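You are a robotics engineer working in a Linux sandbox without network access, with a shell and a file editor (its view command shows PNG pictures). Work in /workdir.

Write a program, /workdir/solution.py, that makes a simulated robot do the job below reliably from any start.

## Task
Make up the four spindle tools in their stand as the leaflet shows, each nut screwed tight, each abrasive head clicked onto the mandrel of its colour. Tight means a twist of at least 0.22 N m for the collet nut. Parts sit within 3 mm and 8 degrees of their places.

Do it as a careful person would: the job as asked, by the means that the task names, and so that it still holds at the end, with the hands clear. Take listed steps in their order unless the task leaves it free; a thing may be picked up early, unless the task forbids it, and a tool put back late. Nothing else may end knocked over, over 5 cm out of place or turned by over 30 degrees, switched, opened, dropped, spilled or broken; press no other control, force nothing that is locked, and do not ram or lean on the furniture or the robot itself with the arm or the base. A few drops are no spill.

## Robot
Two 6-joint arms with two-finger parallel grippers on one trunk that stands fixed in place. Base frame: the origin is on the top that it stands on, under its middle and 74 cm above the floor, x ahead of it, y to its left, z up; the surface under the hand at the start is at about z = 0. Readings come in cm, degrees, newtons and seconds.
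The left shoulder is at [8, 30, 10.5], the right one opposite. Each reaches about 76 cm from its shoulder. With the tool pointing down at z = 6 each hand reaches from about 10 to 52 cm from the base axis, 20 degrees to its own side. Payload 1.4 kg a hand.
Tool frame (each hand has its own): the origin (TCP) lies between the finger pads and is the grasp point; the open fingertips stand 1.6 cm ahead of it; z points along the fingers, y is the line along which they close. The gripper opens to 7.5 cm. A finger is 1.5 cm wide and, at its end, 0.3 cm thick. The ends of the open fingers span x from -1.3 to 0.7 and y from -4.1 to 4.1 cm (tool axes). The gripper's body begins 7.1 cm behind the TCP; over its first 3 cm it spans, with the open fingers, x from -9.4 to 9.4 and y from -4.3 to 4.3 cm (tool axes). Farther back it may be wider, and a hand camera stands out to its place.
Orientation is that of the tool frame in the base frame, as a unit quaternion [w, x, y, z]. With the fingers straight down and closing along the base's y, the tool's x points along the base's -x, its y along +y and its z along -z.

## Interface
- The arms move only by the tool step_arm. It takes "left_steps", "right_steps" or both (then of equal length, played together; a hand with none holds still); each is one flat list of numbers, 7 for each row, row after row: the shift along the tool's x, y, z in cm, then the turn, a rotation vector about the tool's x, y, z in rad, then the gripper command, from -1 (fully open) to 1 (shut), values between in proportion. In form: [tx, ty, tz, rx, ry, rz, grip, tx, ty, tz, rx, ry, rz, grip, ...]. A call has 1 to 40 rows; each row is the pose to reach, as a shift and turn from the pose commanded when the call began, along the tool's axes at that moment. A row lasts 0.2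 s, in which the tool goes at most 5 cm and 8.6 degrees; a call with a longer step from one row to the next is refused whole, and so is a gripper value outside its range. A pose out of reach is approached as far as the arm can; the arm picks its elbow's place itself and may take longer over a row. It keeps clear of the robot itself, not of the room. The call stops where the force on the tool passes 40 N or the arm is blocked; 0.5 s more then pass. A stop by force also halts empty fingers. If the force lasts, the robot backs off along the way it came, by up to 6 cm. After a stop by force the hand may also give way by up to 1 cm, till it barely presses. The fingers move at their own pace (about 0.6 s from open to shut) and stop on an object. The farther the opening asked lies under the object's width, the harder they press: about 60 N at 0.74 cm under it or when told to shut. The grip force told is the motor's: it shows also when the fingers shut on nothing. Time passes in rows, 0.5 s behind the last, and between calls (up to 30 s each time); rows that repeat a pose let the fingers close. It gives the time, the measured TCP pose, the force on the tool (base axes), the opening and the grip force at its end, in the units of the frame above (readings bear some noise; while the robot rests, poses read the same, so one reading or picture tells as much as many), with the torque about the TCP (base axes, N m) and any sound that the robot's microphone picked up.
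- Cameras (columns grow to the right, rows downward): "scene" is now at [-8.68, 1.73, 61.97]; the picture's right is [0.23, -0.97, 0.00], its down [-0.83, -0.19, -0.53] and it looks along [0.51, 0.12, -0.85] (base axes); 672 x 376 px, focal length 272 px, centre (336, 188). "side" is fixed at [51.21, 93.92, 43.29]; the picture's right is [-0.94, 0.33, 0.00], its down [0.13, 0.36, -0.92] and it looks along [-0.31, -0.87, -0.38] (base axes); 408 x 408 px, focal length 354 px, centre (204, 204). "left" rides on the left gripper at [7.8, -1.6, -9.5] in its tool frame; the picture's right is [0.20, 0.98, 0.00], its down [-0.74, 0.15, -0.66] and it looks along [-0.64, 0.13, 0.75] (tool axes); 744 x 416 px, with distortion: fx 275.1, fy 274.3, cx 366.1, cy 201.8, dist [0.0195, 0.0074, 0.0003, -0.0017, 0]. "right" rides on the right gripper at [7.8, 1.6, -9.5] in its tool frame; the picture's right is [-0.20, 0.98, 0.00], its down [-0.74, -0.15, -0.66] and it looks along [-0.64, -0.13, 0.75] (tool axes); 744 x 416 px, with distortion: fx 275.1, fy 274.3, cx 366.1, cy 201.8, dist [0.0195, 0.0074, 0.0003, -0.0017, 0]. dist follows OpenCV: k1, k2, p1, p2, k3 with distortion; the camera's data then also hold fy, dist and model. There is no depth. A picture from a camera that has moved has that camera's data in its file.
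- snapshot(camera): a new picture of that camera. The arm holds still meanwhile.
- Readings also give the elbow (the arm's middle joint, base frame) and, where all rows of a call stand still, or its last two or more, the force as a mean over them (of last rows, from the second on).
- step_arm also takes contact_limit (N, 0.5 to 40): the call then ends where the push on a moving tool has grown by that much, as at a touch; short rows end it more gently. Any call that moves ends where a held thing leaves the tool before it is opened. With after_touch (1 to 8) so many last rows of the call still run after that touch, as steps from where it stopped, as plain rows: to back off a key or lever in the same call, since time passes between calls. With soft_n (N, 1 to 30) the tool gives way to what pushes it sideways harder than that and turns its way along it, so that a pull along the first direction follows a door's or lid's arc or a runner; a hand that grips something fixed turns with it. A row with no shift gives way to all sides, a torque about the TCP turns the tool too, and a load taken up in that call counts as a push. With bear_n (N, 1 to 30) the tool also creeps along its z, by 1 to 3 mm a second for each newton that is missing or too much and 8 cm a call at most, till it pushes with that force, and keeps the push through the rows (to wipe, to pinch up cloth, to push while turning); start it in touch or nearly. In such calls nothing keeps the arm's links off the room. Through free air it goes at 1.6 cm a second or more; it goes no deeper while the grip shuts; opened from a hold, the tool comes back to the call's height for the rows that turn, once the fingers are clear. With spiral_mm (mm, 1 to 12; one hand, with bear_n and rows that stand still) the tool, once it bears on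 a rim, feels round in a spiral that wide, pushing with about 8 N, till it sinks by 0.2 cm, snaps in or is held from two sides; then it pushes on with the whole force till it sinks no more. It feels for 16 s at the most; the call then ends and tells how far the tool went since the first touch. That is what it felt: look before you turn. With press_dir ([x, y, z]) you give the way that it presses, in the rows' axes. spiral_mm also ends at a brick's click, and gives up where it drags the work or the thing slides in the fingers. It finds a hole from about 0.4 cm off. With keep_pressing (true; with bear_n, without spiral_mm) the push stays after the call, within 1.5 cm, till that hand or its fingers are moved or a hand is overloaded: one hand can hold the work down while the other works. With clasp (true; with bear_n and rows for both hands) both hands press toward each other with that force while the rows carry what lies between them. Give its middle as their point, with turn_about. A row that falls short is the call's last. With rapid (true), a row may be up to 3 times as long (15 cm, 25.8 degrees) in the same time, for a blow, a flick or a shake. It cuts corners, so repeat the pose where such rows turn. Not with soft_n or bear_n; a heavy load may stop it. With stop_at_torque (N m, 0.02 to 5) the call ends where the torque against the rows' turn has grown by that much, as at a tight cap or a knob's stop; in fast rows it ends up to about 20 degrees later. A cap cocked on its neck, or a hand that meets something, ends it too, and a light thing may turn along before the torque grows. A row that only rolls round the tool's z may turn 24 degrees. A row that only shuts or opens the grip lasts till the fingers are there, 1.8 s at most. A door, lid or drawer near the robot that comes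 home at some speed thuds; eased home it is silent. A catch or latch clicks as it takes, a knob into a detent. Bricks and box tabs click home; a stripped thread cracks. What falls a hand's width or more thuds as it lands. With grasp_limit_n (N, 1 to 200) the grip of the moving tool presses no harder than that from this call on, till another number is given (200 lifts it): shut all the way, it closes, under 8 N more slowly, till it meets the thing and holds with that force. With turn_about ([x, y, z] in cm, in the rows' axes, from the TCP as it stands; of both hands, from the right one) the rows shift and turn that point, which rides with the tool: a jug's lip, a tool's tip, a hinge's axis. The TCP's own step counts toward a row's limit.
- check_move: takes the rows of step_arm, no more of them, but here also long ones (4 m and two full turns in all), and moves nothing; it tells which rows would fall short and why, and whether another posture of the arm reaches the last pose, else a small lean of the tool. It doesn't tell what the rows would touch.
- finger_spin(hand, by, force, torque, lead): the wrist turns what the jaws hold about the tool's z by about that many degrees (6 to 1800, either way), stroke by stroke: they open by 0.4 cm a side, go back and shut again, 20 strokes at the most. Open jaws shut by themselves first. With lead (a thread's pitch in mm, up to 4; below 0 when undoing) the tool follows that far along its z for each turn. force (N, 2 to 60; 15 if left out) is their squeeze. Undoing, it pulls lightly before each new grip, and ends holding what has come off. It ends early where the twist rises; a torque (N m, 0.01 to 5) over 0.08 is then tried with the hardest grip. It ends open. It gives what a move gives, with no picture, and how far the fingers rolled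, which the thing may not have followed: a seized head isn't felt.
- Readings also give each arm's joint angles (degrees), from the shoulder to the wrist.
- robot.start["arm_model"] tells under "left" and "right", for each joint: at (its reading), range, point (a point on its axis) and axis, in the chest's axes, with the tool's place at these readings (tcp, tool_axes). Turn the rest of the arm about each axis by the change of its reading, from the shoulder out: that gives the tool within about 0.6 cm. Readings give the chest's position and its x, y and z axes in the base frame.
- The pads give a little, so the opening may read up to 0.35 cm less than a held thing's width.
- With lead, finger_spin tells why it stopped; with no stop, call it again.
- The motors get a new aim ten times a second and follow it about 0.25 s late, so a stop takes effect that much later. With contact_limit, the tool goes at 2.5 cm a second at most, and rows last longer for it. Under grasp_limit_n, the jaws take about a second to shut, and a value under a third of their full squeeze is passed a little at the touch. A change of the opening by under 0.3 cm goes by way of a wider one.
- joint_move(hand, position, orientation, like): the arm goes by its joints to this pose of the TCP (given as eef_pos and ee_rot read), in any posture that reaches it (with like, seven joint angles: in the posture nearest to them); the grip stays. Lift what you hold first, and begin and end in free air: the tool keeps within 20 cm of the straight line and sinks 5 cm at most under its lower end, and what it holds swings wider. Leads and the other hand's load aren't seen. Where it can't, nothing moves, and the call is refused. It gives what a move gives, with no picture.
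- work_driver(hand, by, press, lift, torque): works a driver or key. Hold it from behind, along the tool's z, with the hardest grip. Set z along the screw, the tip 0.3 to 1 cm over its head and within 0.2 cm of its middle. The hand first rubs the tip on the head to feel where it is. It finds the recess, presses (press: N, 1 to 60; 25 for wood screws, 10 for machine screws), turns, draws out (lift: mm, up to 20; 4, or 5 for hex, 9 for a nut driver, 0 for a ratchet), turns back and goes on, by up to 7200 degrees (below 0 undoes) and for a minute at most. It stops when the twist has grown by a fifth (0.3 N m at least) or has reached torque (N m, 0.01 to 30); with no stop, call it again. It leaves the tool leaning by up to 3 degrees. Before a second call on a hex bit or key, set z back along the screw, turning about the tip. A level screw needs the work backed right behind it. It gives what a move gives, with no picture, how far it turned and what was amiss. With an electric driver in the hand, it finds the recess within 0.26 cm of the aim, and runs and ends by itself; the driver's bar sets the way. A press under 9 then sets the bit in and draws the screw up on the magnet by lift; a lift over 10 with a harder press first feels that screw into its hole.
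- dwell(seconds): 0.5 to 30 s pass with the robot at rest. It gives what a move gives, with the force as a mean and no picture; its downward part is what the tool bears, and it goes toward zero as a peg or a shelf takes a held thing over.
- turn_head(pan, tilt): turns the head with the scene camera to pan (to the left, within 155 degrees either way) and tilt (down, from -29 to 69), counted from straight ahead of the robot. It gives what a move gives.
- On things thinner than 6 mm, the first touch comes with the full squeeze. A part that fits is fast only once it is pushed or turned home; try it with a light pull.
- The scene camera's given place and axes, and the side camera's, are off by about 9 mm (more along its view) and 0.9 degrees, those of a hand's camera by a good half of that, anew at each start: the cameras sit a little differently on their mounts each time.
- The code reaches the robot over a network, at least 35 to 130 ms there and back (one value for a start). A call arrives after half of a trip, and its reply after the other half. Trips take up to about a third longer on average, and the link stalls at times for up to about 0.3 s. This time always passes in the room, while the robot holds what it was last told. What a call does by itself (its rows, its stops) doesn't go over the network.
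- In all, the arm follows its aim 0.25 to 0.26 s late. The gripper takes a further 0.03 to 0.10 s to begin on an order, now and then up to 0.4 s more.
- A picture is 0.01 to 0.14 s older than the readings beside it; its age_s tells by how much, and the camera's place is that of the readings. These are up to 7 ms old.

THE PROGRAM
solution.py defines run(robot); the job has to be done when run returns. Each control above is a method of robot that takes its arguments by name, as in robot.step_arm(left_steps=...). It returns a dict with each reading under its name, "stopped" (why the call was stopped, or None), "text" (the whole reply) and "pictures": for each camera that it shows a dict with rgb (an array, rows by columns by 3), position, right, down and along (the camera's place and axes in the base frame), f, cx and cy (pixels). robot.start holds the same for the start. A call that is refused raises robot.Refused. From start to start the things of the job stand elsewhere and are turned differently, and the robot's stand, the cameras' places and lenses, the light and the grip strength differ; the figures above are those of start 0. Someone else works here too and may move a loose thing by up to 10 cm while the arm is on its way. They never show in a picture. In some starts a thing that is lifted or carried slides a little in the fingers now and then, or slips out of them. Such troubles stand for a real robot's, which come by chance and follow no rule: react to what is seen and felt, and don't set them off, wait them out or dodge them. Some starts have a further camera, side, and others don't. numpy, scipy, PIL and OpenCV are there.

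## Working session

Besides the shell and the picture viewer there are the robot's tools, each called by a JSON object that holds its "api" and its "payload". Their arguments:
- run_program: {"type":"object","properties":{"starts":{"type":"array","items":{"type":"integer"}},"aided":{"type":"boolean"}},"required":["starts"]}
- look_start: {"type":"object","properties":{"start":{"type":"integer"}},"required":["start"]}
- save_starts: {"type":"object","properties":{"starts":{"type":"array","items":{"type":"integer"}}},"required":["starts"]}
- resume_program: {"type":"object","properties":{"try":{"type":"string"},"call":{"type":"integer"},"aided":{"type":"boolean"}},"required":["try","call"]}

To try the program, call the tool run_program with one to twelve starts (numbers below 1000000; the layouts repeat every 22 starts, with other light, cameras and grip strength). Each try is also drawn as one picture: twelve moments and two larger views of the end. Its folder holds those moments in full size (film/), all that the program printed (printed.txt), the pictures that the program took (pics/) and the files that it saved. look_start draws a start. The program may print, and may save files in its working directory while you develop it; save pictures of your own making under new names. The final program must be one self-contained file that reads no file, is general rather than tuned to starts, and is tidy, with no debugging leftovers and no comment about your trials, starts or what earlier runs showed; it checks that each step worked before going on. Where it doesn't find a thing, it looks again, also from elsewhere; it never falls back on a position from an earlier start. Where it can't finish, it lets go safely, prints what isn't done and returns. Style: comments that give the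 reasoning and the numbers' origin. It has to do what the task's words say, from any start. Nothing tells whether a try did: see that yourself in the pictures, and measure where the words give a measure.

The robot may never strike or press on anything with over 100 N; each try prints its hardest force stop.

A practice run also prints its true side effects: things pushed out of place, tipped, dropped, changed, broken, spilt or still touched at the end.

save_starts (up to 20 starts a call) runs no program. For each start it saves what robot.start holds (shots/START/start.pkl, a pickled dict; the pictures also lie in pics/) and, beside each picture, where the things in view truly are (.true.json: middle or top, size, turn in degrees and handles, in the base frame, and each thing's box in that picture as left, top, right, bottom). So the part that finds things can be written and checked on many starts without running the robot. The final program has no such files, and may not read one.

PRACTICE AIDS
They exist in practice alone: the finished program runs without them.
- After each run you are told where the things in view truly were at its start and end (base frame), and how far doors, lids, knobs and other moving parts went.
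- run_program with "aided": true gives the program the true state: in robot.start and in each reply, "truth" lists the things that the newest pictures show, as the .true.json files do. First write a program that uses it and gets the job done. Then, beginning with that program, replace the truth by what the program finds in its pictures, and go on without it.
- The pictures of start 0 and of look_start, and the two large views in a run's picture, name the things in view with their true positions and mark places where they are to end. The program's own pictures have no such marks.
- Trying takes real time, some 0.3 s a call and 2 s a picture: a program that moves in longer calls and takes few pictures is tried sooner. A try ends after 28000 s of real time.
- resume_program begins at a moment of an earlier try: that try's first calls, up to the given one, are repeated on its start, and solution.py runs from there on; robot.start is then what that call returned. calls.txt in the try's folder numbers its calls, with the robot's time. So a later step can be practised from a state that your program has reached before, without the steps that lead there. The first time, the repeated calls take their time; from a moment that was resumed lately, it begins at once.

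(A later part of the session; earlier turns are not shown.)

View /workdir/tmp/b.png

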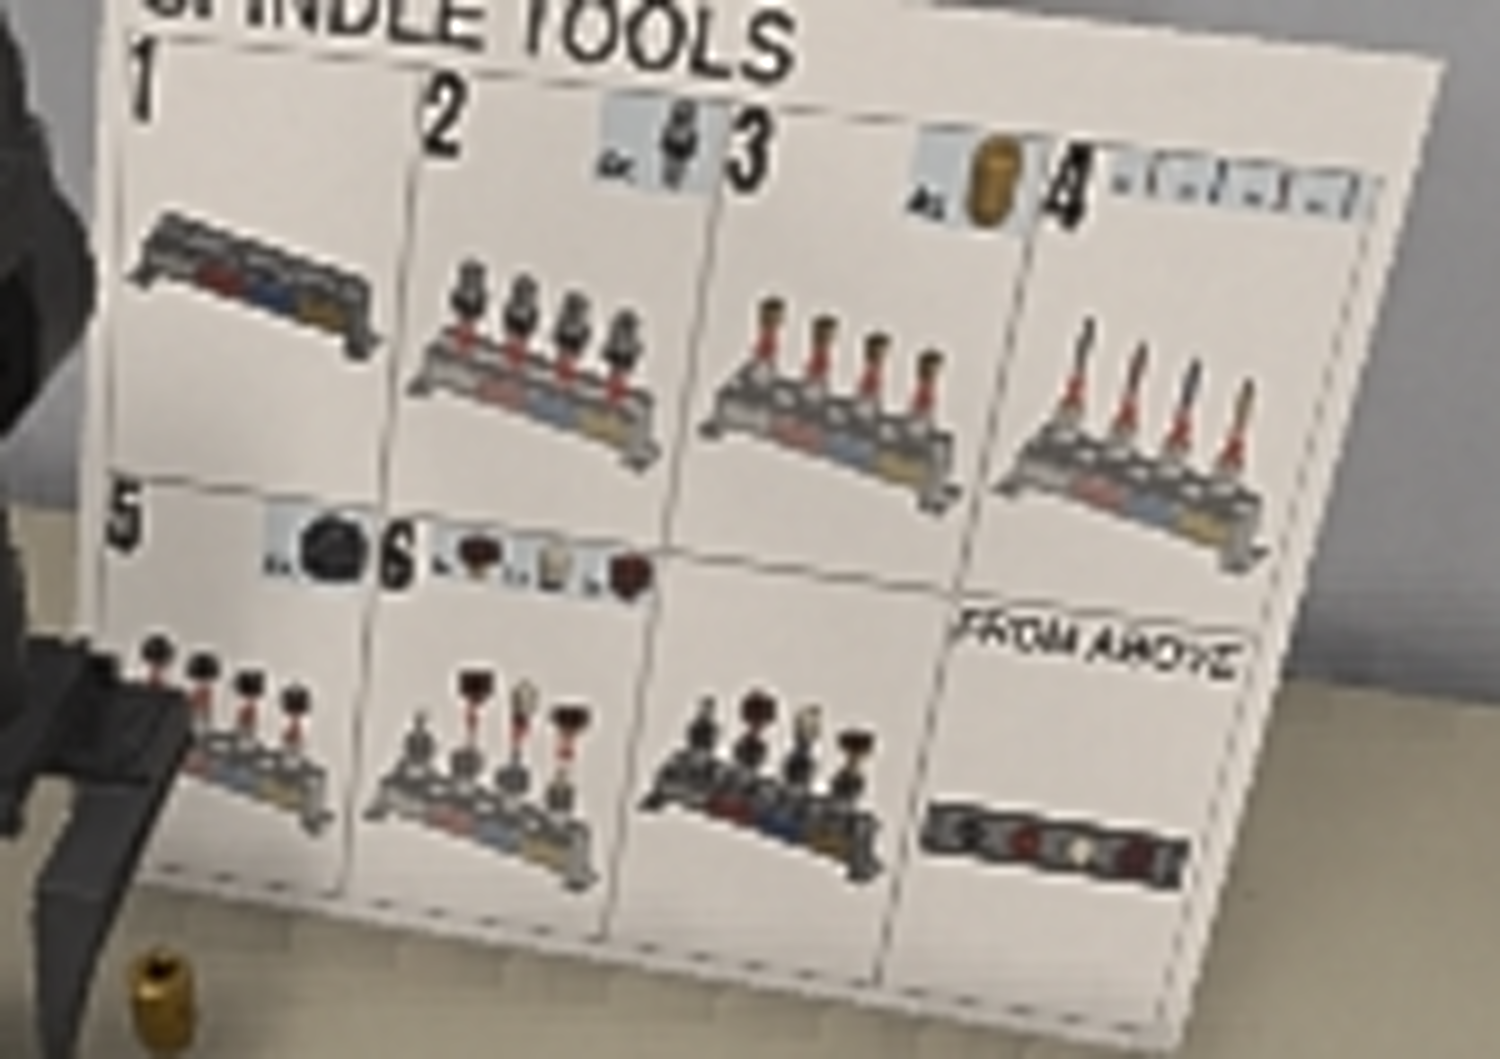

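View /workdir/tmp/c.png

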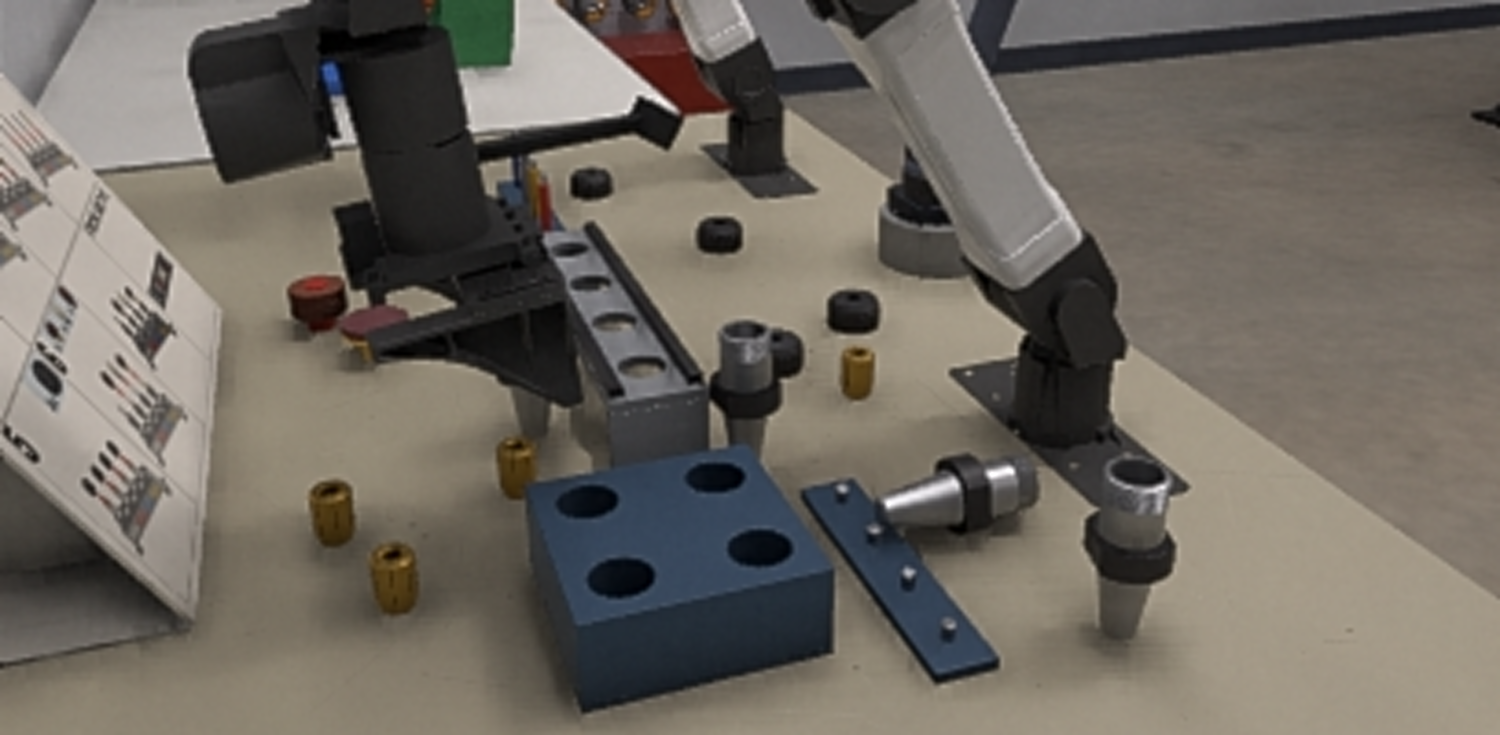

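```bash
cd /workdir; cat > mont.py <<'E'
import sys,cv2,numpy as np
def mont(ims,cols,out,labels=None):
    h=max(i.shape[0] for i in ims); w=max(i.shape[1] for i in ims)
    rows=(len(ims)+cols-1)//cols
    M=np.zeros((rows*h,cols*w,3),np.uint8)
    for k,i in enumerate(ims):
        r,c=divmod(k,cols); M[r*h:r*h+i.shape[0],c*w:c*w+i.shape[1]]=i
        if labels: cv2.putText(M,str(labels[k]),(c*w+5,r*h+20),0,0.6,(0,255,0),2)
    cv2.imwrite(out,M)
if __name__=='__main__':
    out=sys.argv[1]; cols=int(sys.argv[2]); s=float(sys.argv[3])
    mont([cv2.resize(cv2.imread(f),None,fx=s,fy=s,interpolation=cv2.INTER_CUBIC if s>1 else cv2.INTER_AREA) for f in sys.argv[4:]],cols,out,[f.split('/')[-1] for f in sys.argv[4:]])
E
python3 -c "
from mont import *
for k in range(4):
    ss=list(range(k*6,min(22,k*6+6)))
    mont([cv2.resize(cv2.imread(f'shots/{s}/pics/000_scene.png')[0:330,80:600],None,fx=1.6,fy=1.6,interpolation=cv2.INTER_CUBIC) for s in ss],2,f'tmp/m{k}.png',ss)
"
python3 - <<'E'
import json,glob
for s in range(22):
    th={}
    for f in glob.glob(f'/workdir/shots/{s}/pics/*.true.json'):
        for t in json.load(open(f))['things']:
            th[(t['name'],tuple(t['centre']))]=t
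    print('---',s,len(th))
    for k in sorted(th):
        t=th[k]; print('  ',t['name'],t['centre'],t['size'],t['yaw'],t['tilt'],t['foot_top_z'],{a:b for a,b in t.items() if a not in('name','centre','size','yaw','tilt','foot_top_z','box')} or '')
E
```

```text
--- 0 16
   blue mandrel [32.5, -23.8, 4.6] [1.0, 1.0, 8.3] -90.0 0 [0.4, 8.7] 
   collet chuck [15.0, 50.0, 4.8] [4.6, 3.8, 9.6] 75.0 0 [0.0, 9.6] 
   collet chuck [18.7, 38.6, 2.3] [4.6, 3.8, 9.6] 91.0 90 [-0.2, 4.8] 
   collet chuck [27.6, 27.8, 4.8] [4.6, 3.8, 9.6] -82.0 0 [0.0, 9.6] 
   collet chuck [39.4, 19.2, 4.8] [4.6, 3.8, 9.6] 163.0 0 [0.0, 9.6] 
   collet nut [17.0, -9.4, 1.2] [4.2, 4.2, 2.3] -7.0 0 [0.0, 2.3] 
   collet nut [20.9, 15.2, 1.2] [4.2, 4.2, 2.3] 103.0 0 [0.0, 2.3] 
   collet nut [24.5, -27.8, 1.2] [4.2, 4.2, 2.3] -154.0 0 [0.0, 2.3] 
   flap wheel [51.9, -3.7, 1.9] [4.4, 4.4, 3.8] 93.0 0 [0.0, 3.8] 
   red mandrel [32.5, -10.3, 4.6] [1.0, 1.0, 8.3] -90.0 0 [0.4, 8.7] 
   router bit [32.5, -19.3, 4.9] [1.0, 1.0, 9.0] -90.0 0 [0.4, 9.4] 
   spring collet [17.0, 21.2, 1.7] [2.4, 2.3, 3.3] 122.0 0 [0.0, 3.3] 
   spring collet [41.7, 25.8, 1.7] [2.4, 2.3, 3.3] 115.0 0 [0.0, 3.3] 
   spring collet [49.9, 34.8, 1.7] [2.4, 2.3, 3.3] 81.0 0 [0.0, 3.3] 
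   spring collet [52.6, 27.1, 1.7] [2.4, 2.3, 3.3] 142.0 0 [0.0, 3.3] 
   yellow mandrel [32.5, -14.8, 4.6] [1.0, 1.0, 8.3] -90.0 0 [0.4, 8.7] 
--- 1 16
   blue mandrel [32.5, -63.8, 4.6] [1.0, 1.0, 8.3] -90.0 0 [0.4, 8.7] 
   collet chuck [22.0, -21.7, 4.8] [4.6, 3.8, 9.6] -40.0 0 [0.0, 9.6] 
   collet chuck [37.5, 20.9, 4.8] [4.6, 3.8, 9.6] 13.0 0 [0.0, 9.6] 
   collet chuck [44.6, -19.7, 4.8] [4.6, 3.8, 9.6] -56.0 0 [0.0, 9.6] 
   collet chuck [51.0, 3.7, 4.8] [4.6, 3.8, 9.6] 70.0 0 [0.0, 9.6] 
   collet nut [7.1, -58.1, 1.2] [4.2, 4.2, 2.3] 55.0 0 [0.0, 2.3] 
   collet nut [15.1, -49.5, 1.2] [4.2, 4.2, 2.3] -116.0 0 [0.0, 2.3] 
   collet nut [28.5, -72.1, 1.2] [4.2, 4.2, 2.3] -135.0 0 [0.0, 2.3] 
   flap wheel [41.3, -28.8, 1.9] [4.4, 4.4, 3.8] -174.0 0 [0.0, 3.8] 
   red mandrel [32.5, -50.3, 4.6] [1.0, 1.0, 8.3] -90.0 0 [0.4, 8.7] 
   router bit [32.5, -59.3, 4.9] [1.0, 1.0, 9.0] -90.0 0 [0.4, 9.4] 
   spring collet [17.1, -9.3, 1.7] [2.4, 2.3, 3.3] 154.0 0 [0.0, 3.3] 
   spring collet [28.5, 14.5, 1.7] [2.4, 2.3, 3.3] -48.0 0 [0.0, 3.3] 
   spring collet [33.2, -8.7, 1.1] [2.4, 2.3, 3.3] -61.0 90 [-0.3, 2.6] 
   spring collet [56.9, 1.0, 1.7] [2.4, 2.3, 3.3] 47.0 0 [0.0, 3.3] 
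   yellow mandrel [32.5, -54.8, 4.6] [1.0, 1.0, 8.3] -90.0 0 [0.4, 8.7] 
--- 2 16
   blue mandrel [32.5, -43.8, 4.6] [1.0, 1.0, 8.3] -90.0 0 [0.4, 8.7] 
   collet chuck [20.8, -3.4, 4.8] [4.6, 3.8, 9.6] 52.0 0 [0.0, 9.6] 
   collet chuck [25.6, -17.4, 4.8] [4.6, 3.8, 9.6] 63.0 0 [0.0, 9.6] 
   collet chuck [38.9, -9.0, 4.8] [4.6, 3.8, 9.6] 110.0 0 [0.0, 9.6] 
   collet chuck [56.7, 29.9, 4.8] [4.6, 3.8, 9.6] -16.0 0 [0.0, 9.6] 
   collet nut [24.7, -34.9, 1.2] [4.2, 4.2, 2.3] -133.0 0 [0.0, 2.3] 
   collet nut [37.4, -53.0, 1.2] [4.2, 4.2, 2.3] -145.0 0 [0.0, 2.3] 
   collet nut [48.1, -38.3, 1.2] [4.2, 4.2, 2.3] 71.0 0 [0.0, 2.3] 
   flap wheel [19.0, -53.3, 1.9] [4.4, 4.4, 3.8] 98.0 0 [0.0, 3.8] 
   red mandrel [32.5, -30.3, 4.6] [1.0, 1.0, 8.3] -90.0 0 [0.4, 8.7] 
   router bit [32.5, -39.3, 4.9] [1.0, 1.0, 9.0] -90.0 0 [0.4, 9.4] 
   spring collet [11.1, -1.5, 1.7] [2.4, 2.3, 3.3] -138.0 0 [0.0, 3.3] 
   spring collet [12.4, 21.9, 1.7] [2.4, 2.3, 3.3] 5.0 0 [0.0, 3.3] 
   spring collet [34.9, 31.0, 1.7] [2.4, 2.3, 3.3] 93.0 0 [0.0, 3.3] 
   spring collet [44.9, -7.2, 1.7] [2.4, 2.3, 3.3] 62.0 0 [0.0, 3.3] 
   yellow mandrel [32.5, -34.8, 4.6] [1.0, 1.0, 8.3] -90.0 0 [0.4, 8.7] 
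--- 3 16
   blue mandrel [32.5, -23.8, 4.6] [1.0, 1.0, 8.3] -90.0 0 [0.4, 8.7] 
   collet chuck [13.5, 42.1, 4.8] [4.6, 3.8, 9.6] -66.0 0 [0.0, 9.6] 
   collet chuck [18.3, 35.9, 2.3] [4.6, 3.8, 9.6] 89.0 90 [-0.2, 4.8] 
   collet chuck [24.1, 22.5, 4.8] [4.6, 3.8, 9.6] 7.0 0 [0.0, 9.6] 
   collet chuck [42.7, 21.5, 4.8] [4.6, 3.8, 9.6] 61.0 0 [0.0, 9.6] 
   collet nut [40.7, -36.9, 1.2] [4.2, 4.2, 2.3] 9.0 0 [0.0, 2.3] 
   collet nut [43.6, -3.6, 1.2] [4.2, 4.2, 2.3] 95.0 0 [0.0, 2.3] 
   collet nut [54.8, -15.0, 1.2] [4.2, 4.2, 2.3] -178.0 0 [0.0, 2.3] 
   flap wheel [45.2, 13.4, 1.9] [4.4, 4.4, 3.8] 72.0 0 [0.0, 3.8] 
   red mandrel [32.5, -10.3, 4.6] [1.0, 1.0, 8.3] -90.0 0 [0.4, 8.7] 
   router bit [32.5, -19.3, 4.9] [1.0, 1.0, 9.0] -90.0 0 [0.4, 9.4] 
   spring collet [13.4, 7.2, 1.7] [2.4, 2.3, 3.3] 147.0 0 [0.0, 3.3] 
   spring collet [14.6, 52.1, 1.7] [2.4, 2.3, 3.3] -147.0 0 [0.0, 3.3] 
   spring collet [39.3, 27.4, 1.7] [2.4, 2.3, 3.3] 107.0 0 [0.0, 3.3] 
   spring collet [40.2, 52.0, 1.7] [2.4, 2.3, 3.3] 134.0 0 [0.0, 3.3] 
   yellow mandrel [32.5, -14.8, 4.6] [1.0, 1.0, 8.3] -90.0 0 [0.4, 8.7] 
--- 4 16
   blue mandrel [32.5, -13.8, 4.6] [1.0, 1.0, 8.3] -90.0 0 [0.4, 8.7] 
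   collet chuck [30.9, 66.2, 4.8] [4.6, 3.8, 9.6] 16.0 0 [0.0, 9.6] 
   collet chuck [32.9, 40.3, 4.5] [4.6, 3.8, 9.6] 113.0 31 [-1.1, 10.0] 
   collet chuck [43.5, 22.3, 4.8] [4.6, 3.8, 9.6] -133.0 0 [0.0, 9.6] 
   collet chuck [51.7, 33.1, 4.8] [4.6, 3.8, 9.6] -110.0 0 [0.0, 9.6] 
   collet nut [27.6, 15.5, 1.2] [4.2, 4.2, 2.3] 131.0 0 [0.0, 2.3] 
   collet nut [45.9, -21.9, 1.2] [4.2, 4.2, 2.3] -69.0 0 [0.0, 2.3] 
   collet nut [46.9, 3.0, 1.2] [4.2, 4.2, 2.3] -3.0 0 [0.0, 2.3] 
   flap wheel [13.9, 16.6, 1.9] [4.4, 4.4, 3.8] 19.0 0 [0.0, 3.8] 
   red mandrel [32.5, -0.3, 4.6] [1.0, 1.0, 8.3] -90.0 0 [0.4, 8.7] 
   router bit [32.5, -9.3, 4.9] [1.0, 1.0, 9.0] -90.0 0 [0.4, 9.4] 
   spring collet [8.9, 44.5, 1.7] [2.4, 2.3, 3.3] -15.0 0 [0.0, 3.3] 
   spring collet [23.3, 66.8, 1.7] [2.4, 2.3, 3.3] -113.0 0 [0.0, 3.3] 
   spring collet [24.6, 26.0, 1.7] [2.4, 2.3, 3.3] -162.0 0 [0.0, 3.3] 
   spring collet [46.8, 56.6, 1.7] [2.4, 2.3, 3.3] -88.0 0 [0.0, 3.3] 
   yellow mandrel [32.5, -4.8, 4.6] [1.0, 1.0, 8.3] -90.0 0 [0.4, 8.7] 
--- 5 16
   blue mandrel [32.5, -53.8, 4.6] [1.0, 1.0, 8.3] -90.0 0 [0.4, 8.7] 
   collet chuck [20.8, -13.6, 4.8] [4.6, 3.8, 9.6] -139.0 0 [0.0, 9.6] 
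   collet chuck [30.3, 27.9, 1.9] [4.6, 3.8, 9.6] 173.0 77 [-1.0, 4.8] 
   collet chuck [39.8, -10.7, 4.8] [4.6, 3.8, 9.6] 90.0 0 [0.0, 9.6] 
   collet chuck [49.2, -10.0, 4.8] [4.6, 3.8, 9.6] 168.0 0 [0.0, 9.6] 
   collet nut [7.0, -53.0, 1.2] [4.2, 4.2, 2.3] -142.0 0 [0.0, 2.3] 
   collet nut [21.3, -5.3, 1.2] [4.2, 4.2, 2.3] 174.0 0 [0.0, 2.3] 
   collet nut [51.7, -49.0, 1.2] [4.2, 4.2, 2.3] 32.0 0 [0.0, 2.3] 
   flap wheel [39.2, -17.5, 1.9] [4.4, 4.4, 3.8] -69.0 0 [0.0, 3.8] 
   red mandrel [32.5, -40.3, 4.6] [1.0, 1.0, 8.3] -90.0 0 [0.4, 8.7] 
   router bit [32.5, -49.3, 4.9] [1.0, 1.0, 9.0] -90.0 0 [0.4, 9.4] 
   spring collet [12.8, 1.3, 1.7] [2.4, 2.3, 3.3] 107.0 0 [0.0, 3.3] 
   spring collet [24.2, 16.0, 2.5] [2.4, 2.3, 3.3] -28.0 0 [0.8, 4.1] 
   spring collet [39.6, -1.2, 1.7] [2.4, 2.3, 3.3] 167.0 0 [0.0, 3.3] 
   spring collet [50.8, 19.7, 1.7] [2.4, 2.3, 3.3] -100.0 0 [0.0, 3.3] 
   yellow mandrel [32.5, -44.8, 4.6] [1.0, 1.0, 8.3] -90.0 0 [0.4, 8.7] 
--- 6 16
   blue mandrel [32.5, -33.8, 4.6] [1.0, 1.0, 8.3] -90.0 0 [0.4, 8.7] 
   collet chuck [12.2, 12.2, 4.8] [4.6, 3.8, 9.6] 150.0 0 [0.0, 9.6] 
   collet chuck [24.8, 17.9, 4.8] [4.6, 3.8, 9.6] 79.0 0 [0.0, 9.6] 
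   collet chuck [41.7, 17.8, 4.8] [4.6, 3.8, 9.6] 25.0 0 [0.0, 9.6] 
   collet chuck [49.5, 23.5, 4.8] [4.6, 3.8, 9.6] -158.0 0 [0.0, 9.6] 
   collet nut [17.6, -12.7, 1.2] [4.2, 4.2, 2.3] -30.0 0 [0.0, 2.3] 
   collet nut [23.5, -24.8, 1.2] [4.2, 4.2, 2.3] 34.0 0 [0.0, 2.3] 
   collet nut [26.3, 0.9, 1.2] [4.2, 4.2, 2.3] -58.0 0 [0.0, 2.3] 
   flap wheel [45.3, -6.9, 1.9] [4.4, 4.4, 3.8] -8.0 0 [0.0, 3.8] 
   red mandrel [32.5, -20.3, 4.6] [1.0, 1.0, 8.3] -90.0 0 [0.4, 8.7] 
   router bit [32.5, -29.3, 4.9] [1.0, 1.0, 9.0] -90.0 0 [0.4, 9.4] 
   spring collet [26.7, 8.6, 1.7] [2.4, 2.3, 3.3] 175.0 0 [0.0, 3.3] 
   spring collet [39.3, 43.8, 1.7] [2.4, 2.3, 3.3] -127.0 0 [0.0, 3.3] 
   spring collet [45.9, 41.8, 1.7] [2.4, 2.3, 3.3] -64.0 0 [0.0, 3.3] 
   spring collet [48.7, 34.1, 1.7] [2.4, 2.3, 3.3] -151.0 0 [0.0, 3.3] 
   yellow mandrel [32.5, -24.8, 4.6] [1.0, 1.0, 8.3] -90.0 0 [0.4, 8.7] 
--- 7 16
   blue mandrel [32.5, -53.8, 4.6] [1.0, 1.0, 8.3] -90.0 0 [0.4, 8.7] 
   collet chuck [6.2, 13.1, 4.8] [4.6, 3.8, 9.6] 40.0 0 [0.0, 9.6] 
   collet chuck [25.2, -2.2, 4.8] [4.6, 3.8, 9.6] 27.0 0 [0.0, 9.6] 
   collet chuck [38.5, 24.2, 2.2] [4.6, 3.8, 9.6] -171.0 73 [-2.0, 6.5] 
   collet chuck [43.2, -4.5, 4.8] [4.6, 3.8, 9.6] 19.0 0 [0.0, 9.6] 
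   collet nut [15.5, -7.7, 1.2] [4.2, 4.2, 2.3] -134.0 0 [0.0, 2.3] 
   collet nut [45.9, -23.9, 1.2] [4.2, 4.2, 2.3] -70.0 0 [0.0, 2.3] 
   collet nut [55.3, -55.4, 1.2] [4.2, 4.2, 2.3] -172.0 0 [0.0, 2.3] 
   flap wheel [14.7, -38.3, 1.9] [4.4, 4.4, 3.8] -130.0 0 [0.0, 3.8] 
   red mandrel [32.5, -40.3, 4.6] [1.0, 1.0, 8.3] -90.0 0 [0.4, 8.7] 
   router bit [32.5, -49.3, 4.9] [1.0, 1.0, 9.0] -90.0 0 [0.4, 9.4] 
   spring collet [13.1, 10.7, 1.7] [2.4, 2.3, 3.3] -88.0 0 [0.0, 3.3] 
   spring collet [39.0, 34.2, 1.1] [2.4, 2.3, 3.3] -148.0 90 [-0.3, 2.6] 
   spring collet [50.3, 10.2, 1.7] [2.4, 2.3, 3.3] 145.0 0 [0.0, 3.3] 
   spring collet [58.5, -2.6, 1.7] [2.4, 2.3, 3.3] 83.0 0 [0.0, 3.3] 
   yellow mandrel [32.5, -44.8, 4.6] [1.0, 1.0, 8.3] -90.0 0 [0.4, 8.7] 
--- 8 16
   blue mandrel [32.5, -18.8, 4.6] [1.0, 1.0, 8.3] -90.0 0 [0.4, 8.7] 
   collet chuck [13.0, 55.2, 4.8] [4.6, 3.8, 9.6] -67.0 0 [0.0, 9.6] 
   collet chuck [23.8, 22.4, 4.8] [4.6, 3.8, 9.6] 161.0 0 [0.0, 9.6] 
   collet chuck [38.7, 24.3, 4.8] [4.6, 3.8, 9.6] 105.0 0 [0.0, 9.6] 
   collet chuck [43.6, 56.3, 4.8] [4.6, 3.8, 9.6] -97.0 0 [0.0, 9.6] 
   collet nut [16.2, -15.1, 1.2] [4.2, 4.2, 2.3] 77.0 0 [0.0, 2.3] 
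   collet nut [38.7, 15.7, 1.2] [4.2, 4.2, 2.3] -43.0 0 [0.0, 2.3] 
   collet nut [52.8, -14.3, 1.2] [4.2, 4.2, 2.3] 122.0 0 [0.0, 2.3] 
   flap wheel [23.7, 12.2, 1.9] [4.4, 4.4, 3.8] 58.0 0 [0.0, 3.8] 
   red mandrel [32.5, -5.3, 4.6] [1.0, 1.0, 8.3] -90.0 0 [0.4, 8.7] 
   router bit [32.5, -14.3, 4.9] [1.0, 1.0, 9.0] -90.0 0 [0.4, 9.4] 
   spring collet [13.4, 43.1, 1.7] [2.4, 2.3, 3.3] 156.0 0 [0.0, 3.3] 
   spring collet [13.5, 16.5, 1.7] [2.4, 2.3, 3.3] -84.0 0 [0.0, 3.3] 
   spring collet [28.0, 28.1, 1.7] [2.4, 2.3, 3.3] 108.0 0 [0.0, 3.3] 
   spring collet [50.5, 45.6, 1.7] [2.4, 2.3, 3.3] -42.0 0 [0.0, 3.3] 
   yellow mandrel [32.5, -9.8, 4.6] [1.0, 1.0, 8.3] -90.0 0 [0.4, 8.7] 
--- 9 16
   blue mandrel [27.5, -23.8, 4.6] [1.0, 1.0, 8.3] -90.0 0 [0.4, 8.7] 
   collet chuck [20.6, 14.1, 4.8] [4.6, 3.8, 9.6] 157.0 0 [0.0, 9.6] 
   collet chuck [22.0, 51.9, 1.9] [4.6, 3.8, 9.6] 29.0 77 [-1.0, 4.8] 
   collet chuck [22.3, 47.3, 4.8] [4.6, 3.8, 9.6] 145.0 0 [0.0, 9.6] 
   collet chuck [36.0, 63.6, 2.2] [4.6, 3.8, 9.6] -51.0 73 [-2.0, 6.5] 
   collet nut [21.1, -30.3, 1.2] [4.2, 4.2, 2.3] -77.0 0 [0.0, 2.3] 
   collet nut [36.7, 1.0, 1.2] [4.2, 4.2, 2.3] 103.0 0 [0.0, 2.3] 
   collet nut [42.5, -12.3, 1.2] [4.2, 4.2, 2.3] -46.0 0 [0.0, 2.3] 
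   flap wheel [16.8, -0.8, 1.9] [4.4, 4.4, 3.8] 127.0 0 [0.0, 3.8] 
   red mandrel [27.5, -10.3, 4.6] [1.0, 1.0, 8.3] -90.0 0 [0.4, 8.7] 
   router bit [27.5, -19.3, 4.9] [1.0, 1.0, 9.0] -90.0 0 [0.4, 9.4] 
   spring collet [10.0, 52.6, 1.7] [2.4, 2.3, 3.3] 107.0 0 [0.0, 3.3] 
   spring collet [35.9, 8.0, 1.7] [2.4, 2.3, 3.3] 64.0 0 [0.0, 3.3] 
   spring collet [41.4, 41.9, 1.7] [2.4, 2.3, 3.3] 103.0 0 [0.0, 3.3] 
   spring collet [41.9, 24.4, 1.7] [2.4, 2.3, 3.3] 46.0 0 [0.0, 3.3] 
   yellow mandrel [27.5, -14.8, 4.6] [1.0, 1.0, 8.3] -90.0 0 [0.4, 8.7] 
--- 10 16
   blue mandrel [32.5, -23.8, 4.6] [1.0, 1.0, 8.3] -90.0 0 [0.4, 8.7] 
   collet chuck [26.0, 21.7, 4.8] [4.6, 3.8, 9.6] -31.0 0 [0.0, 9.6] 
   collet chuck [26.9, 54.0, 4.8] [4.6, 3.8, 9.6] -149.0 0 [0.0, 9.6] 
   collet chuck [41.7, 9.9, 4.8] [4.6, 3.8, 9.6] 140.0 0 [0.0, 9.6] 
   collet chuck [48.0, 19.1, 4.8] [4.6, 3.8, 9.6] -126.0 0 [0.0, 9.6] 
   collet nut [17.4, 12.6, 1.2] [4.2, 4.2, 2.3] -39.0 0 [0.0, 2.3] 
   collet nut [28.4, -35.2, 1.2] [4.2, 4.2, 2.3] 159.0 0 [0.0, 2.3] 
   collet nut [53.8, -19.1, 1.2] [4.2, 4.2, 2.3] 95.0 0 [0.0, 2.3] 
   flap wheel [41.5, -2.6, 1.9] [4.4, 4.4, 3.8] -55.0 0 [0.0, 3.8] 
   red mandrel [32.5, -10.3, 4.6] [1.0, 1.0, 8.3] -90.0 0 [0.4, 8.7] 
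   router bit [32.5, -19.3, 4.9] [1.0, 1.0, 9.0] -90.0 0 [0.4, 9.4] 
   spring collet [12.9, 34.4, 1.7] [2.4, 2.3, 3.3] -112.0 0 [0.0, 3.3] 
   spring collet [37.1, 54.9, 1.7] [2.4, 2.3, 3.3] -96.0 0 [0.0, 3.3] 
   spring collet [38.6, 23.7, 1.7] [2.4, 2.3, 3.3] 2.0 0 [0.0, 3.3] 
   spring collet [53.2, 44.4, 1.7] [2.4, 2.3, 3.3] -94.0 0 [0.0, 3.3] 
   yellow mandrel [32.5, -14.8, 4.6] [1.0, 1.0, 8.3] -90.0 0 [0.4, 8.7] 
--- 11 16
   blue mandrel [32.5, -43.8, 4.6] [1.0, 1.0, 8.3] -90.0 0 [0.4, 8.7] 
   collet chuck [11.2, 7.0, 4.8] [4.6, 3.8, 9.6] -113.0 0 [0.0, 9.6] 
   collet chuck [13.3, 22.4, 4.8] [4.6, 3.8, 9.6] -21.0 0 [0.0, 9.6] 
   collet chuck [48.7, 14.8, 4.8] [4.6, 3.8, 9.6] -105.0 0 [0.0, 9.6] 
   collet chuck [48.9, 1.4, 4.8] [4.6, 3.8, 9.6] 78.0 0 [0.0, 9.6] 
   collet nut [20.0, -30.9, 1.2] [4.2, 4.2, 2.3] 167.0 0 [0.0, 2.3] 
   collet nut [40.7, -15.3, 1.2] [4.2, 4.2, 2.3] -25.0 0 [0.0, 2.3] 
   collet nut [49.5, -26.1, 1.2] [4.2, 4.2, 2.3] -119.0 0 [0.0, 2.3] 
   flap wheel [15.1, -19.4, 1.9] [4.4, 4.4, 3.8] 105.0 0 [0.0, 3.8] 
   red mandrel [32.5, -30.3, 4.6] [1.0, 1.0, 8.3] -90.0 0 [0.4, 8.7] 
   router bit [32.5, -39.3, 4.9] [1.0, 1.0, 9.0] -90.0 0 [0.4, 9.4] 
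   spring collet [18.1, -1.4, 1.7] [2.4, 2.3, 3.3] -74.0 0 [0.0, 3.3] 
   spring collet [27.2, 11.9, 1.7] [2.4, 2.3, 3.3] 147.0 0 [0.0, 3.3] 
   spring collet [39.5, -5.3, 1.7] [2.4, 2.3, 3.3] 136.0 0 [0.0, 3.3] 
   spring collet [48.6, -4.8, 1.7] [2.4, 2.3, 3.3] -59.0 0 [0.0, 3.3] 
   yellow mandrel [32.5, -34.8, 4.6] [1.0, 1.0, 8.3] -90.0 0 [0.4, 8.7] 
--- 12 16
   blue mandrel [32.5, -13.8, 4.6] [1.0, 1.0, 8.3] -90.0 0 [0.4, 8.7] 
   collet chuck [8.3, 46.5, 4.8] [4.6, 3.8, 9.6] -62.0 0 [0.0, 9.6] 
   collet chuck [35.8, 41.1, 5.0] [4.6, 3.8, 9.6] 41.0 15 [-0.4, 10.4] 
   collet chuck [36.2, 62.6, 4.8] [4.6, 3.8, 9.6] -33.0 0 [0.0, 9.6] 
   collet chuck [47.7, 13.2, 4.8] [4.6, 3.8, 9.6] 55.0 0 [0.0, 9.6] 
   collet nut [17.4, 12.5, 1.2] [4.2, 4.2, 2.3] -23.0 0 [0.0, 2.3] 
   collet nut [22.3, 24.2, 1.2] [4.2, 4.2, 2.3] 114.0 0 [0.0, 2.3] 
   collet nut [40.3, 25.4, 1.2] [4.2, 4.2, 2.3] 65.0 0 [0.0, 2.3] 
   flap wheel [45.6, -12.1, 2.2] [4.4, 4.4, 3.8] 92.0 90 [-0.4, 4.7] 
   red mandrel [32.5, -0.3, 4.6] [1.0, 1.0, 8.3] -90.0 0 [0.4, 8.7] 
   router bit [32.5, -9.3, 4.9] [1.0, 1.0, 9.0] -90.0 0 [0.4, 9.4] 
   spring collet [12.1, 18.7, 1.7] [2.4, 2.3, 3.3] -91.0 0 [0.0, 3.3] 
   spring collet [13.3, 55.8, 1.7] [2.4, 2.3, 3.3] 100.0 0 [0.0, 3.3] 
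   spring collet [28.0, 43.0, 1.1] [2.4, 2.3, 3.3] 38.0 90 [-0.5, 2.8] 
   spring collet [52.3, 38.1, 1.7] [2.4, 2.3, 3.3] -129.0 0 [0.0, 3.3] 
   yellow mandrel [32.5, -4.8, 4.6] [1.0, 1.0, 8.3] -90.0 0 [0.4, 8.7] 
--- 13 16
   blue mandrel [32.5, -13.8, 4.6] [1.0, 1.0, 8.3] -90.0 0 [0.4, 8.7] 
   collet chuck [19.7, 37.1, 4.8] [4.6, 3.8, 9.6] -22.0 0 [0.0, 9.6] 
   collet chuck [32.8, 73.2, 4.8] [4.6, 3.8, 9.6] 67.0 0 [0.0, 9.6] 
   collet chuck [43.7, 30.5, 4.8] [4.6, 3.8, 9.6] -160.0 0 [0.0, 9.6] 
   collet chuck [52.2, 50.0, 4.8] [4.6, 3.8, 9.6] 127.0 0 [0.0, 9.6] 
   collet nut [9.1, -0.9, 1.2] [4.2, 4.2, 2.3] -104.0 0 [0.0, 2.3] 
   collet nut [17.1, -6.3, 1.2] [4.2, 4.2, 2.3] -172.0 0 [0.0, 2.3] 
   collet nut [23.4, -22.8, 1.2] [4.2, 4.2, 2.3] 173.0 0 [0.0, 2.3] 
   flap wheel [48.5, 9.0, 1.9] [4.4, 4.4, 3.8] 32.0 0 [0.0, 3.8] 
   red mandrel [32.5, -0.3, 4.6] [1.0, 1.0, 8.3] -90.0 0 [0.4, 8.7] 
   router bit [32.5, -9.3, 4.9] [1.0, 1.0, 9.0] -90.0 0 [0.4, 9.4] 
   spring collet [13.3, 55.9, 1.7] [2.4, 2.3, 3.3] 159.0 0 [0.0, 3.3] 
   spring collet [24.1, 18.8, 1.7] [2.4, 2.3, 3.3] 145.0 0 [0.0, 3.3] 
   spring collet [39.7, 38.1, 1.7] [2.4, 2.3, 3.3] 139.0 0 [0.0, 3.3] 
   spring collet [41.9, 61.3, 1.7] [2.4, 2.3, 3.3] -115.0 0 [0.0, 3.3] 
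   yellow mandrel [32.5, -4.8, 4.6] [1.0, 1.0, 8.3] -90.0 0 [0.4, 8.7] 
--- 14 16
   blue mandrel [27.5, -38.8, 4.6] [1.0, 1.0, 8.3] -90.0 0 [0.4, 8.7] 
   collet chuck [15.4, 40.8, 4.8] [4.6, 3.8, 9.6] 81.0 0 [0.0, 9.6] 
   collet chuck [33.4, 2.8, 4.8] [4.6, 3.8, 9.6] -93.0 0 [0.0, 9.6] 
   collet chuck [33.8, 37.4, 4.8] [4.6, 3.8, 9.6] 88.0 0 [0.0, 9.6] 
   collet chuck [44.7, 4.1, 4.8] [4.6, 3.8, 9.6] 124.0 0 [0.0, 9.6] 
   collet nut [14.0, -24.2, 1.2] [4.2, 4.2, 2.3] 88.0 0 [0.0, 2.3] 
   collet nut [30.8, -50.1, 1.2] [4.2, 4.2, 2.3] -72.0 0 [0.0, 2.3] 
   collet nut [43.3, -16.7, 1.2] [4.2, 4.2, 2.3] 69.0 0 [0.0, 2.3] 
   flap wheel [33.7, -24.7, 2.7] [4.4, 4.4, 3.8] -25.0 0 [0.8, 4.6] 
   red mandrel [27.5, -25.3, 4.6] [1.0, 1.0, 8.3] -90.0 0 [0.4, 8.7] 
   router bit [27.5, -34.3, 4.9] [1.0, 1.0, 9.0] -90.0 0 [0.4, 9.4] 
   spring collet [-1.4, 19.8, 1.7] [2.4, 2.3, 3.3] 94.0 0 [0.0, 3.3] 
   spring collet [5.7, 13.0, 1.7] [2.4, 2.3, 3.3] -46.0 0 [0.0, 3.3] 
   spring collet [7.2, 7.9, 1.7] [2.4, 2.3, 3.3] -167.0 0 [0.0, 3.3] 
   spring collet [21.4, 37.6, 1.7] [2.4, 2.3, 3.3] -66.0 0 [0.0, 3.3] 
   yellow mandrel [27.5, -29.8, 4.6] [1.0, 1.0, 8.3] -90.0 0 [0.4, 8.7] 
--- 15 16
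   blue mandrel [27.5, -33.8, 4.6] [1.0, 1.0, 8.3] -90.0 0 [0.4, 8.7] 
   collet chuck [10.8, 5.2, 4.8] [4.6, 3.8, 9.6] -70.0 0 [0.0, 9.6] 
   collet chuck [16.1, 34.0, 4.8] [4.6, 3.8, 9.6] -75.0 0 [0.0, 9.6] 
   collet chuck [19.6, 23.2, 5.6] [4.6, 3.8, 9.6] -176.0 0 [0.8, 10.4] 
   collet chuck [44.0, 15.7, 4.8] [4.6, 3.8, 9.6] 72.0 0 [0.0, 9.6] 
   collet nut [5.2, -11.4, 1.2] [4.2, 4.2, 2.3] 31.0 0 [0.0, 2.3] 
   collet nut [25.9, -50.2, 1.2] [4.2, 4.2, 2.3] 81.0 0 [0.0, 2.3] 
   collet nut [39.7, -11.5, 1.2] [4.2, 4.2, 2.3] 166.0 0 [0.0, 2.3] 
   flap wheel [45.0, -25.0, 1.9] [4.4, 4.4, 3.8] 70.0 0 [0.0, 3.8] 
   red mandrel [27.5, -20.3, 4.6] [1.0, 1.0, 8.3] -90.0 0 [0.4, 8.7] 
   router bit [27.5, -29.3, 4.9] [1.0, 1.0, 9.0] -90.0 0 [0.4, 9.4] 
   spring collet [19.6, 45.3, 1.7] [2.4, 2.3, 3.3] 113.0 0 [0.0, 3.3] 
   spring collet [26.4, 43.2, 1.7] [2.4, 2.3, 3.3] 126.0 0 [0.0, 3.3] 
   spring collet [28.4, 19.5, 2.1] [2.4, 2.3, 3.3] 3.0 0 [0.4, 3.7] 
   spring collet [48.4, 29.8, 1.7] [2.4, 2.3, 3.3] 109.0 0 [0.0, 3.3] 
   yellow mandrel [27.5, -24.8, 4.6] [1.0, 1.0, 8.3] -90.0 0 [0.4, 8.7] 
--- 16 16
   blue mandrel [32.5, -63.8, 4.6] [1.0, 1.0, 8.3] -90.0 0 [0.4, 8.7] 
   collet chuck [24.0, -12.3, 4.8] [4.6, 3.8, 9.6] 111.0 0 [0.0, 9.6] 
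   collet chuck [33.4, 19.0, 4.8] [4.6, 3.8, 9.6] -74.0 0 [0.0, 9.6] 
   collet chuck [40.7, -21.2, 4.8] [4.6, 3.8, 9.6] -35.0 0 [0.0, 9.6] 
   collet chuck [51.0, -32.1, 4.8] [4.6, 3.8, 9.6] -173.0 0 [0.0, 9.6] 
   collet nut [10.2, -57.3, 1.2] [4.2, 4.2, 2.3] -75.0 0 [0.0, 2.3] 
   collet nut [26.5, -64.1, 1.2] [4.2, 4.2, 2.3] 102.0 0 [0.0, 2.3] 
   collet nut [26.5, -31.1, 1.2] [4.2, 4.2, 2.3] 135.0 0 [0.0, 2.3] 
   flap wheel [22.8, -43.6, 1.9] [4.4, 4.4, 3.8] 6.0 0 [0.0, 3.8] 
   red mandrel [32.5, -50.3, 4.6] [1.0, 1.0, 8.3] -90.0 0 [0.4, 8.7] 
   router bit [32.5, -59.3, 4.9] [1.0, 1.0, 9.0] -90.0 0 [0.4, 9.4] 
   spring collet [13.3, -21.5, 1.7] [2.4, 2.3, 3.3] 120.0 0 [0.0, 3.3] 
   spring collet [25.6, -0.7, 2.5] [2.4, 2.3, 3.3] -31.0 0 [0.8, 4.1] 
   spring collet [43.8, -27.7, 1.7] [2.4, 2.3, 3.3] -99.0 0 [0.0, 3.3] 
   spring collet [46.0, 12.6, 1.7] [2.4, 2.3, 3.3] -37.0 0 [0.0, 3.3] 
   yellow mandrel [32.5, -54.8, 4.6] [1.0, 1.0, 8.3] -90.0 0 [0.4, 8.7] 
--- 17 16
   blue mandrel [32.5, -53.8, 4.6] [1.0, 1.0, 8.3] -90.0 0 [0.4, 8.7] 
   collet chuck [11.2, 14.8, 4.8] [4.6, 3.8, 9.6] 3.0 0 [0.0, 9.6] 
   collet chuck [11.9, -15.2, 4.8] [4.6, 3.8, 9.6] 117.0 0 [0.0, 9.6] 
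   collet chuck [21.4, -7.1, 4.8] [4.6, 3.8, 9.6] 0.0 0 [0.0, 9.6] 
   collet chuck [30.2, 25.3, 4.8] [4.6, 3.8, 9.6] -169.0 0 [0.0, 9.6] 
   collet nut [10.6, -50.8, 1.2] [4.2, 4.2, 2.3] -141.0 0 [0.0, 2.3] 
   collet nut [27.4, -17.8, 1.2] [4.2, 4.2, 2.3] 18.0 0 [0.0, 2.3] 
   collet nut [48.8, -55.7, 1.2] [4.2, 4.2, 2.3] -100.0 0 [0.0, 2.3] 
   flap wheel [20.1, -39.3, 1.9] [4.4, 4.4, 3.8] -24.0 0 [0.0, 3.8] 
   red mandrel [32.5, -40.3, 4.6] [1.0, 1.0, 8.3] -90.0 0 [0.4, 8.7] 
   router bit [32.5, -49.3, 4.9] [1.0, 1.0, 9.0] -90.0 0 [0.4, 9.4] 
   spring collet [39.5, -27.1, 1.7] [2.4, 2.3, 3.3] -44.0 0 [0.0, 3.3] 
   spring collet [47.4, 9.2, 1.7] [2.4, 2.3, 3.3] 7.0 0 [0.0, 3.3] 
   spring collet [49.3, -6.3, 1.7] [2.4, 2.3, 3.3] 134.0 0 [0.0, 3.3] 
   spring collet [49.8, 1.2, 1.7] [2.4, 2.3, 3.3] -172.0 0 [0.0, 3.3] 
   yellow mandrel [32.5, -44.8, 4.6] [1.0, 1.0, 8.3] -90.0 0 [0.4, 8.7] 
--- 18 16
   blue mandrel [32.5, -13.8, 4.6] [1.0, 1.0, 8.3] -90.0 0 [0.4, 8.7] 
   collet chuck [13.4, 55.7, 4.8] [4.6, 3.8, 9.6] 40.0 0 [0.0, 9.6] 
   collet chuck [27.0, 36.9, 4.8] [4.6, 3.8, 9.6] 31.0 0 [0.0, 9.6] 
   collet chuck [38.3, 67.3, 4.8] [4.6, 3.8, 9.6] -108.0 0 [0.0, 9.6] 
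   collet chuck [51.5, 56.2, 4.8] [4.6, 3.8, 9.6] 46.0 0 [0.0, 9.6] 
   collet nut [19.8, 29.7, 1.2] [4.2, 4.2, 2.3] -82.0 0 [0.0, 2.3] 
   collet nut [48.7, -3.7, 1.2] [4.2, 4.2, 2.3] 6.0 0 [0.0, 2.3] 
   collet nut [51.3, 20.5, 1.2] [4.2, 4.2, 2.3] 52.0 0 [0.0, 2.3] 
   flap wheel [42.4, -12.0, 2.7] [4.4, 4.4, 3.8] 176.0 0 [0.8, 4.6] 
   red mandrel [32.5, -0.3, 4.6] [1.0, 1.0, 8.3] -90.0 0 [0.4, 8.7] 
   router bit [32.5, -9.3, 4.9] [1.0, 1.0, 9.0] -90.0 0 [0.4, 9.4] 
   spring collet [19.1, 20.9, 1.7] [2.4, 2.3, 3.3] 168.0 0 [0.0, 3.3] 
   spring collet [41.2, 18.1, 1.7] [2.4, 2.3, 3.3] 155.0 0 [0.0, 3.3] 
   spring collet [45.8, 29.8, 1.7] [2.4, 2.3, 3.3] -10.0 0 [0.0, 3.3] 
   spring collet [48.7, 41.9, 1.7] [2.4, 2.3, 3.3] 102.0 0 [0.0, 3.3] 
   yellow mandrel [32.5, -4.8, 4.6] [1.0, 1.0, 8.3] -90.0 0 [0.4, 8.7] 
--- 19 16
   blue mandrel [32.5, -63.8, 4.6] [1.0, 1.0, 8.3] -90.0 0 [0.4, 8.7] 
   collet chuck [24.2, -29.2, 4.8] [4.6, 3.8, 9.6] 61.0 0 [0.0, 9.6] 
   collet chuck [25.9, -12.2, 2.3] [4.6, 3.8, 9.6] 140.0 90 [-0.7, 5.3] 
   collet chuck [48.4, 4.2, 4.8] [4.6, 3.8, 9.6] 31.0 0 [0.0, 9.6] 
   collet chuck [48.9, -24.7, 4.8] [4.6, 3.8, 9.6] 51.0 0 [0.0, 9.6] 
   collet nut [10.3, -55.2, 1.2] [4.2, 4.2, 2.3] -40.0 0 [0.0, 2.3] 
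   collet nut [17.3, -32.1, 1.2] [4.2, 4.2, 2.3] 80.0 0 [0.0, 2.3] 
   collet nut [37.6, -36.5, 1.2] [4.2, 4.2, 2.3] -175.0 0 [0.0, 2.3] 
   flap wheel [49.2, -35.8, 1.9] [4.4, 4.4, 3.8] 21.0 0 [0.0, 3.8] 
   red mandrel [32.5, -50.3, 4.6] [1.0, 1.0, 8.3] -90.0 0 [0.4, 8.7] 
   router bit [32.5, -59.3, 4.9] [1.0, 1.0, 9.0] -90.0 0 [0.4, 9.4] 
   spring collet [11.5, -10.1, 1.7] [2.4, 2.3, 3.3] 119.0 0 [0.0, 3.3] 
   spring collet [20.0, -20.1, 1.7] [2.4, 2.3, 3.3] -100.0 0 [0.0, 3.3] 
   spring collet [43.6, 11.2, 1.7] [2.4, 2.3, 3.3] 36.0 0 [0.0, 3.3] 
   spring collet [50.8, -18.2, 1.7] [2.4, 2.3, 3.3] -24.0 0 [0.0, 3.3] 
   yellow mandrel [32.5, -54.8, 4.6] [1.0, 1.0, 8.3] -90.0 0 [0.4, 8.7] 
--- 20 16
   blue mandrel [32.5, -33.8, 4.6] [1.0, 1.0, 8.3] -90.0 0 [0.4, 8.7] 
   collet chuck [25.2, 18.2, 4.8] [4.6, 3.8, 9.6] -80.0 0 [0.0, 9.6] 
   collet chuck [41.2, 41.4, 4.8] [4.6, 3.8, 9.6] -73.0 0 [0.0, 9.6] 
   collet chuck [44.9, 30.6, 4.8] [4.6, 3.8, 9.6] 146.0 0 [0.0, 9.6] 
   collet chuck [47.1, 9.0, 4.8] [4.6, 3.8, 9.6] -174.0 0 [0.0, 9.6] 
   collet nut [3.3, -12.1, 1.2] [4.2, 4.2, 2.3] 85.0 0 [0.0, 2.3] 
   collet nut [22.1, -14.2, 1.2] [4.2, 4.2, 2.3] 94.0 0 [0.0, 2.3] 
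   collet nut [45.6, 1.3, 1.2] [4.2, 4.2, 2.3] -54.0 0 [0.0, 2.3] 
   felt bob [26.4, -45.7, 2.5] [3.2, 3.2, 5.0] 171.0 0 [0.0, 5.0] 
   flap wheel [23.6, -20.8, 1.9] [4.4, 4.4, 3.8] -174.0 0 [0.0, 3.8] 
   red mandrel [32.5, -20.3, 4.6] [1.0, 1.0, 8.3] -90.0 0 [0.4, 8.7] 
   router bit [32.5, -29.3, 4.9] [1.0, 1.0, 9.0] -90.0 0 [0.4, 9.4] 
   spring collet [23.4, -5.5, 1.7] [2.4, 2.3, 3.3] -102.0 0 [0.0, 3.3] 
   spring collet [24.3, 35.3, 2.5] [2.4, 2.3, 3.3] 99.0 0 [0.8, 4.1] 
   spring collet [51.6, 15.2, 1.7] [2.4, 2.3, 3.3] -158.0 0 [0.0, 3.3] 
   yellow mandrel [32.5, -24.8, 4.6] [1.0, 1.0, 8.3] -90.0 0 [0.4, 8.7] 
--- 21 16
   blue mandrel [32.5, -43.8, 4.6] [1.0, 1.0, 8.3] -90.0 0 [0.4, 8.7] 
   collet chuck [38.4, 34.5, 4.8] [4.6, 3.8, 9.6] -6.0 0 [0.0, 9.6] 
   collet chuck [38.7, -9.8, 4.8] [4.6, 3.8, 9.6] 172.0 0 [0.0, 9.6] 
   collet chuck [40.7, 0.7, 4.8] [4.6, 3.8, 9.6] -135.0 0 [0.0, 9.6] 
   collet chuck [44.5, 9.4, 4.8] [4.6, 3.8, 9.6] 63.0 0 [0.0, 9.6] 
   collet nut [6.2, -49.6, 1.2] [4.2, 4.2, 2.3] -47.0 0 [0.0, 2.3] 
   collet nut [19.5, -49.0, 1.2] [4.2, 4.2, 2.3] -52.0 0 [0.0, 2.3] 
   collet nut [45.9, -52.7, 1.2] [4.2, 4.2, 2.3] 149.0 0 [0.0, 2.3] 
   flap wheel [39.8, -28.2, 2.7] [4.4, 4.4, 3.8] 114.0 0 [0.8, 4.6] 
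   red mandrel [32.5, -30.3, 4.6] [1.0, 1.0, 8.3] -90.0 0 [0.4, 8.7] 
   router bit [32.5, -39.3, 4.9] [1.0, 1.0, 9.0] -90.0 0 [0.4, 9.4] 
   spring collet [17.2, 20.6, 1.7] [2.4, 2.3, 3.3] -174.0 0 [0.0, 3.3] 
   spring collet [22.3, -11.1, 1.7] [2.4, 2.3, 3.3] -117.0 0 [0.0, 3.3] 
   spring collet [24.9, -17.3, 1.7] [2.4, 2.3, 3.3] 170.0 0 [0.0, 3.3] 
   spring collet [55.6, 18.4, 1.7] [2.4, 2.3, 3.3] 133.0 0 [0.0, 3.3] 
   yellow mandrel [32.5, -34.8, 4.6] [1.0, 1.0, 8.3] -90.0 0 [0.4, 8.7] 
```

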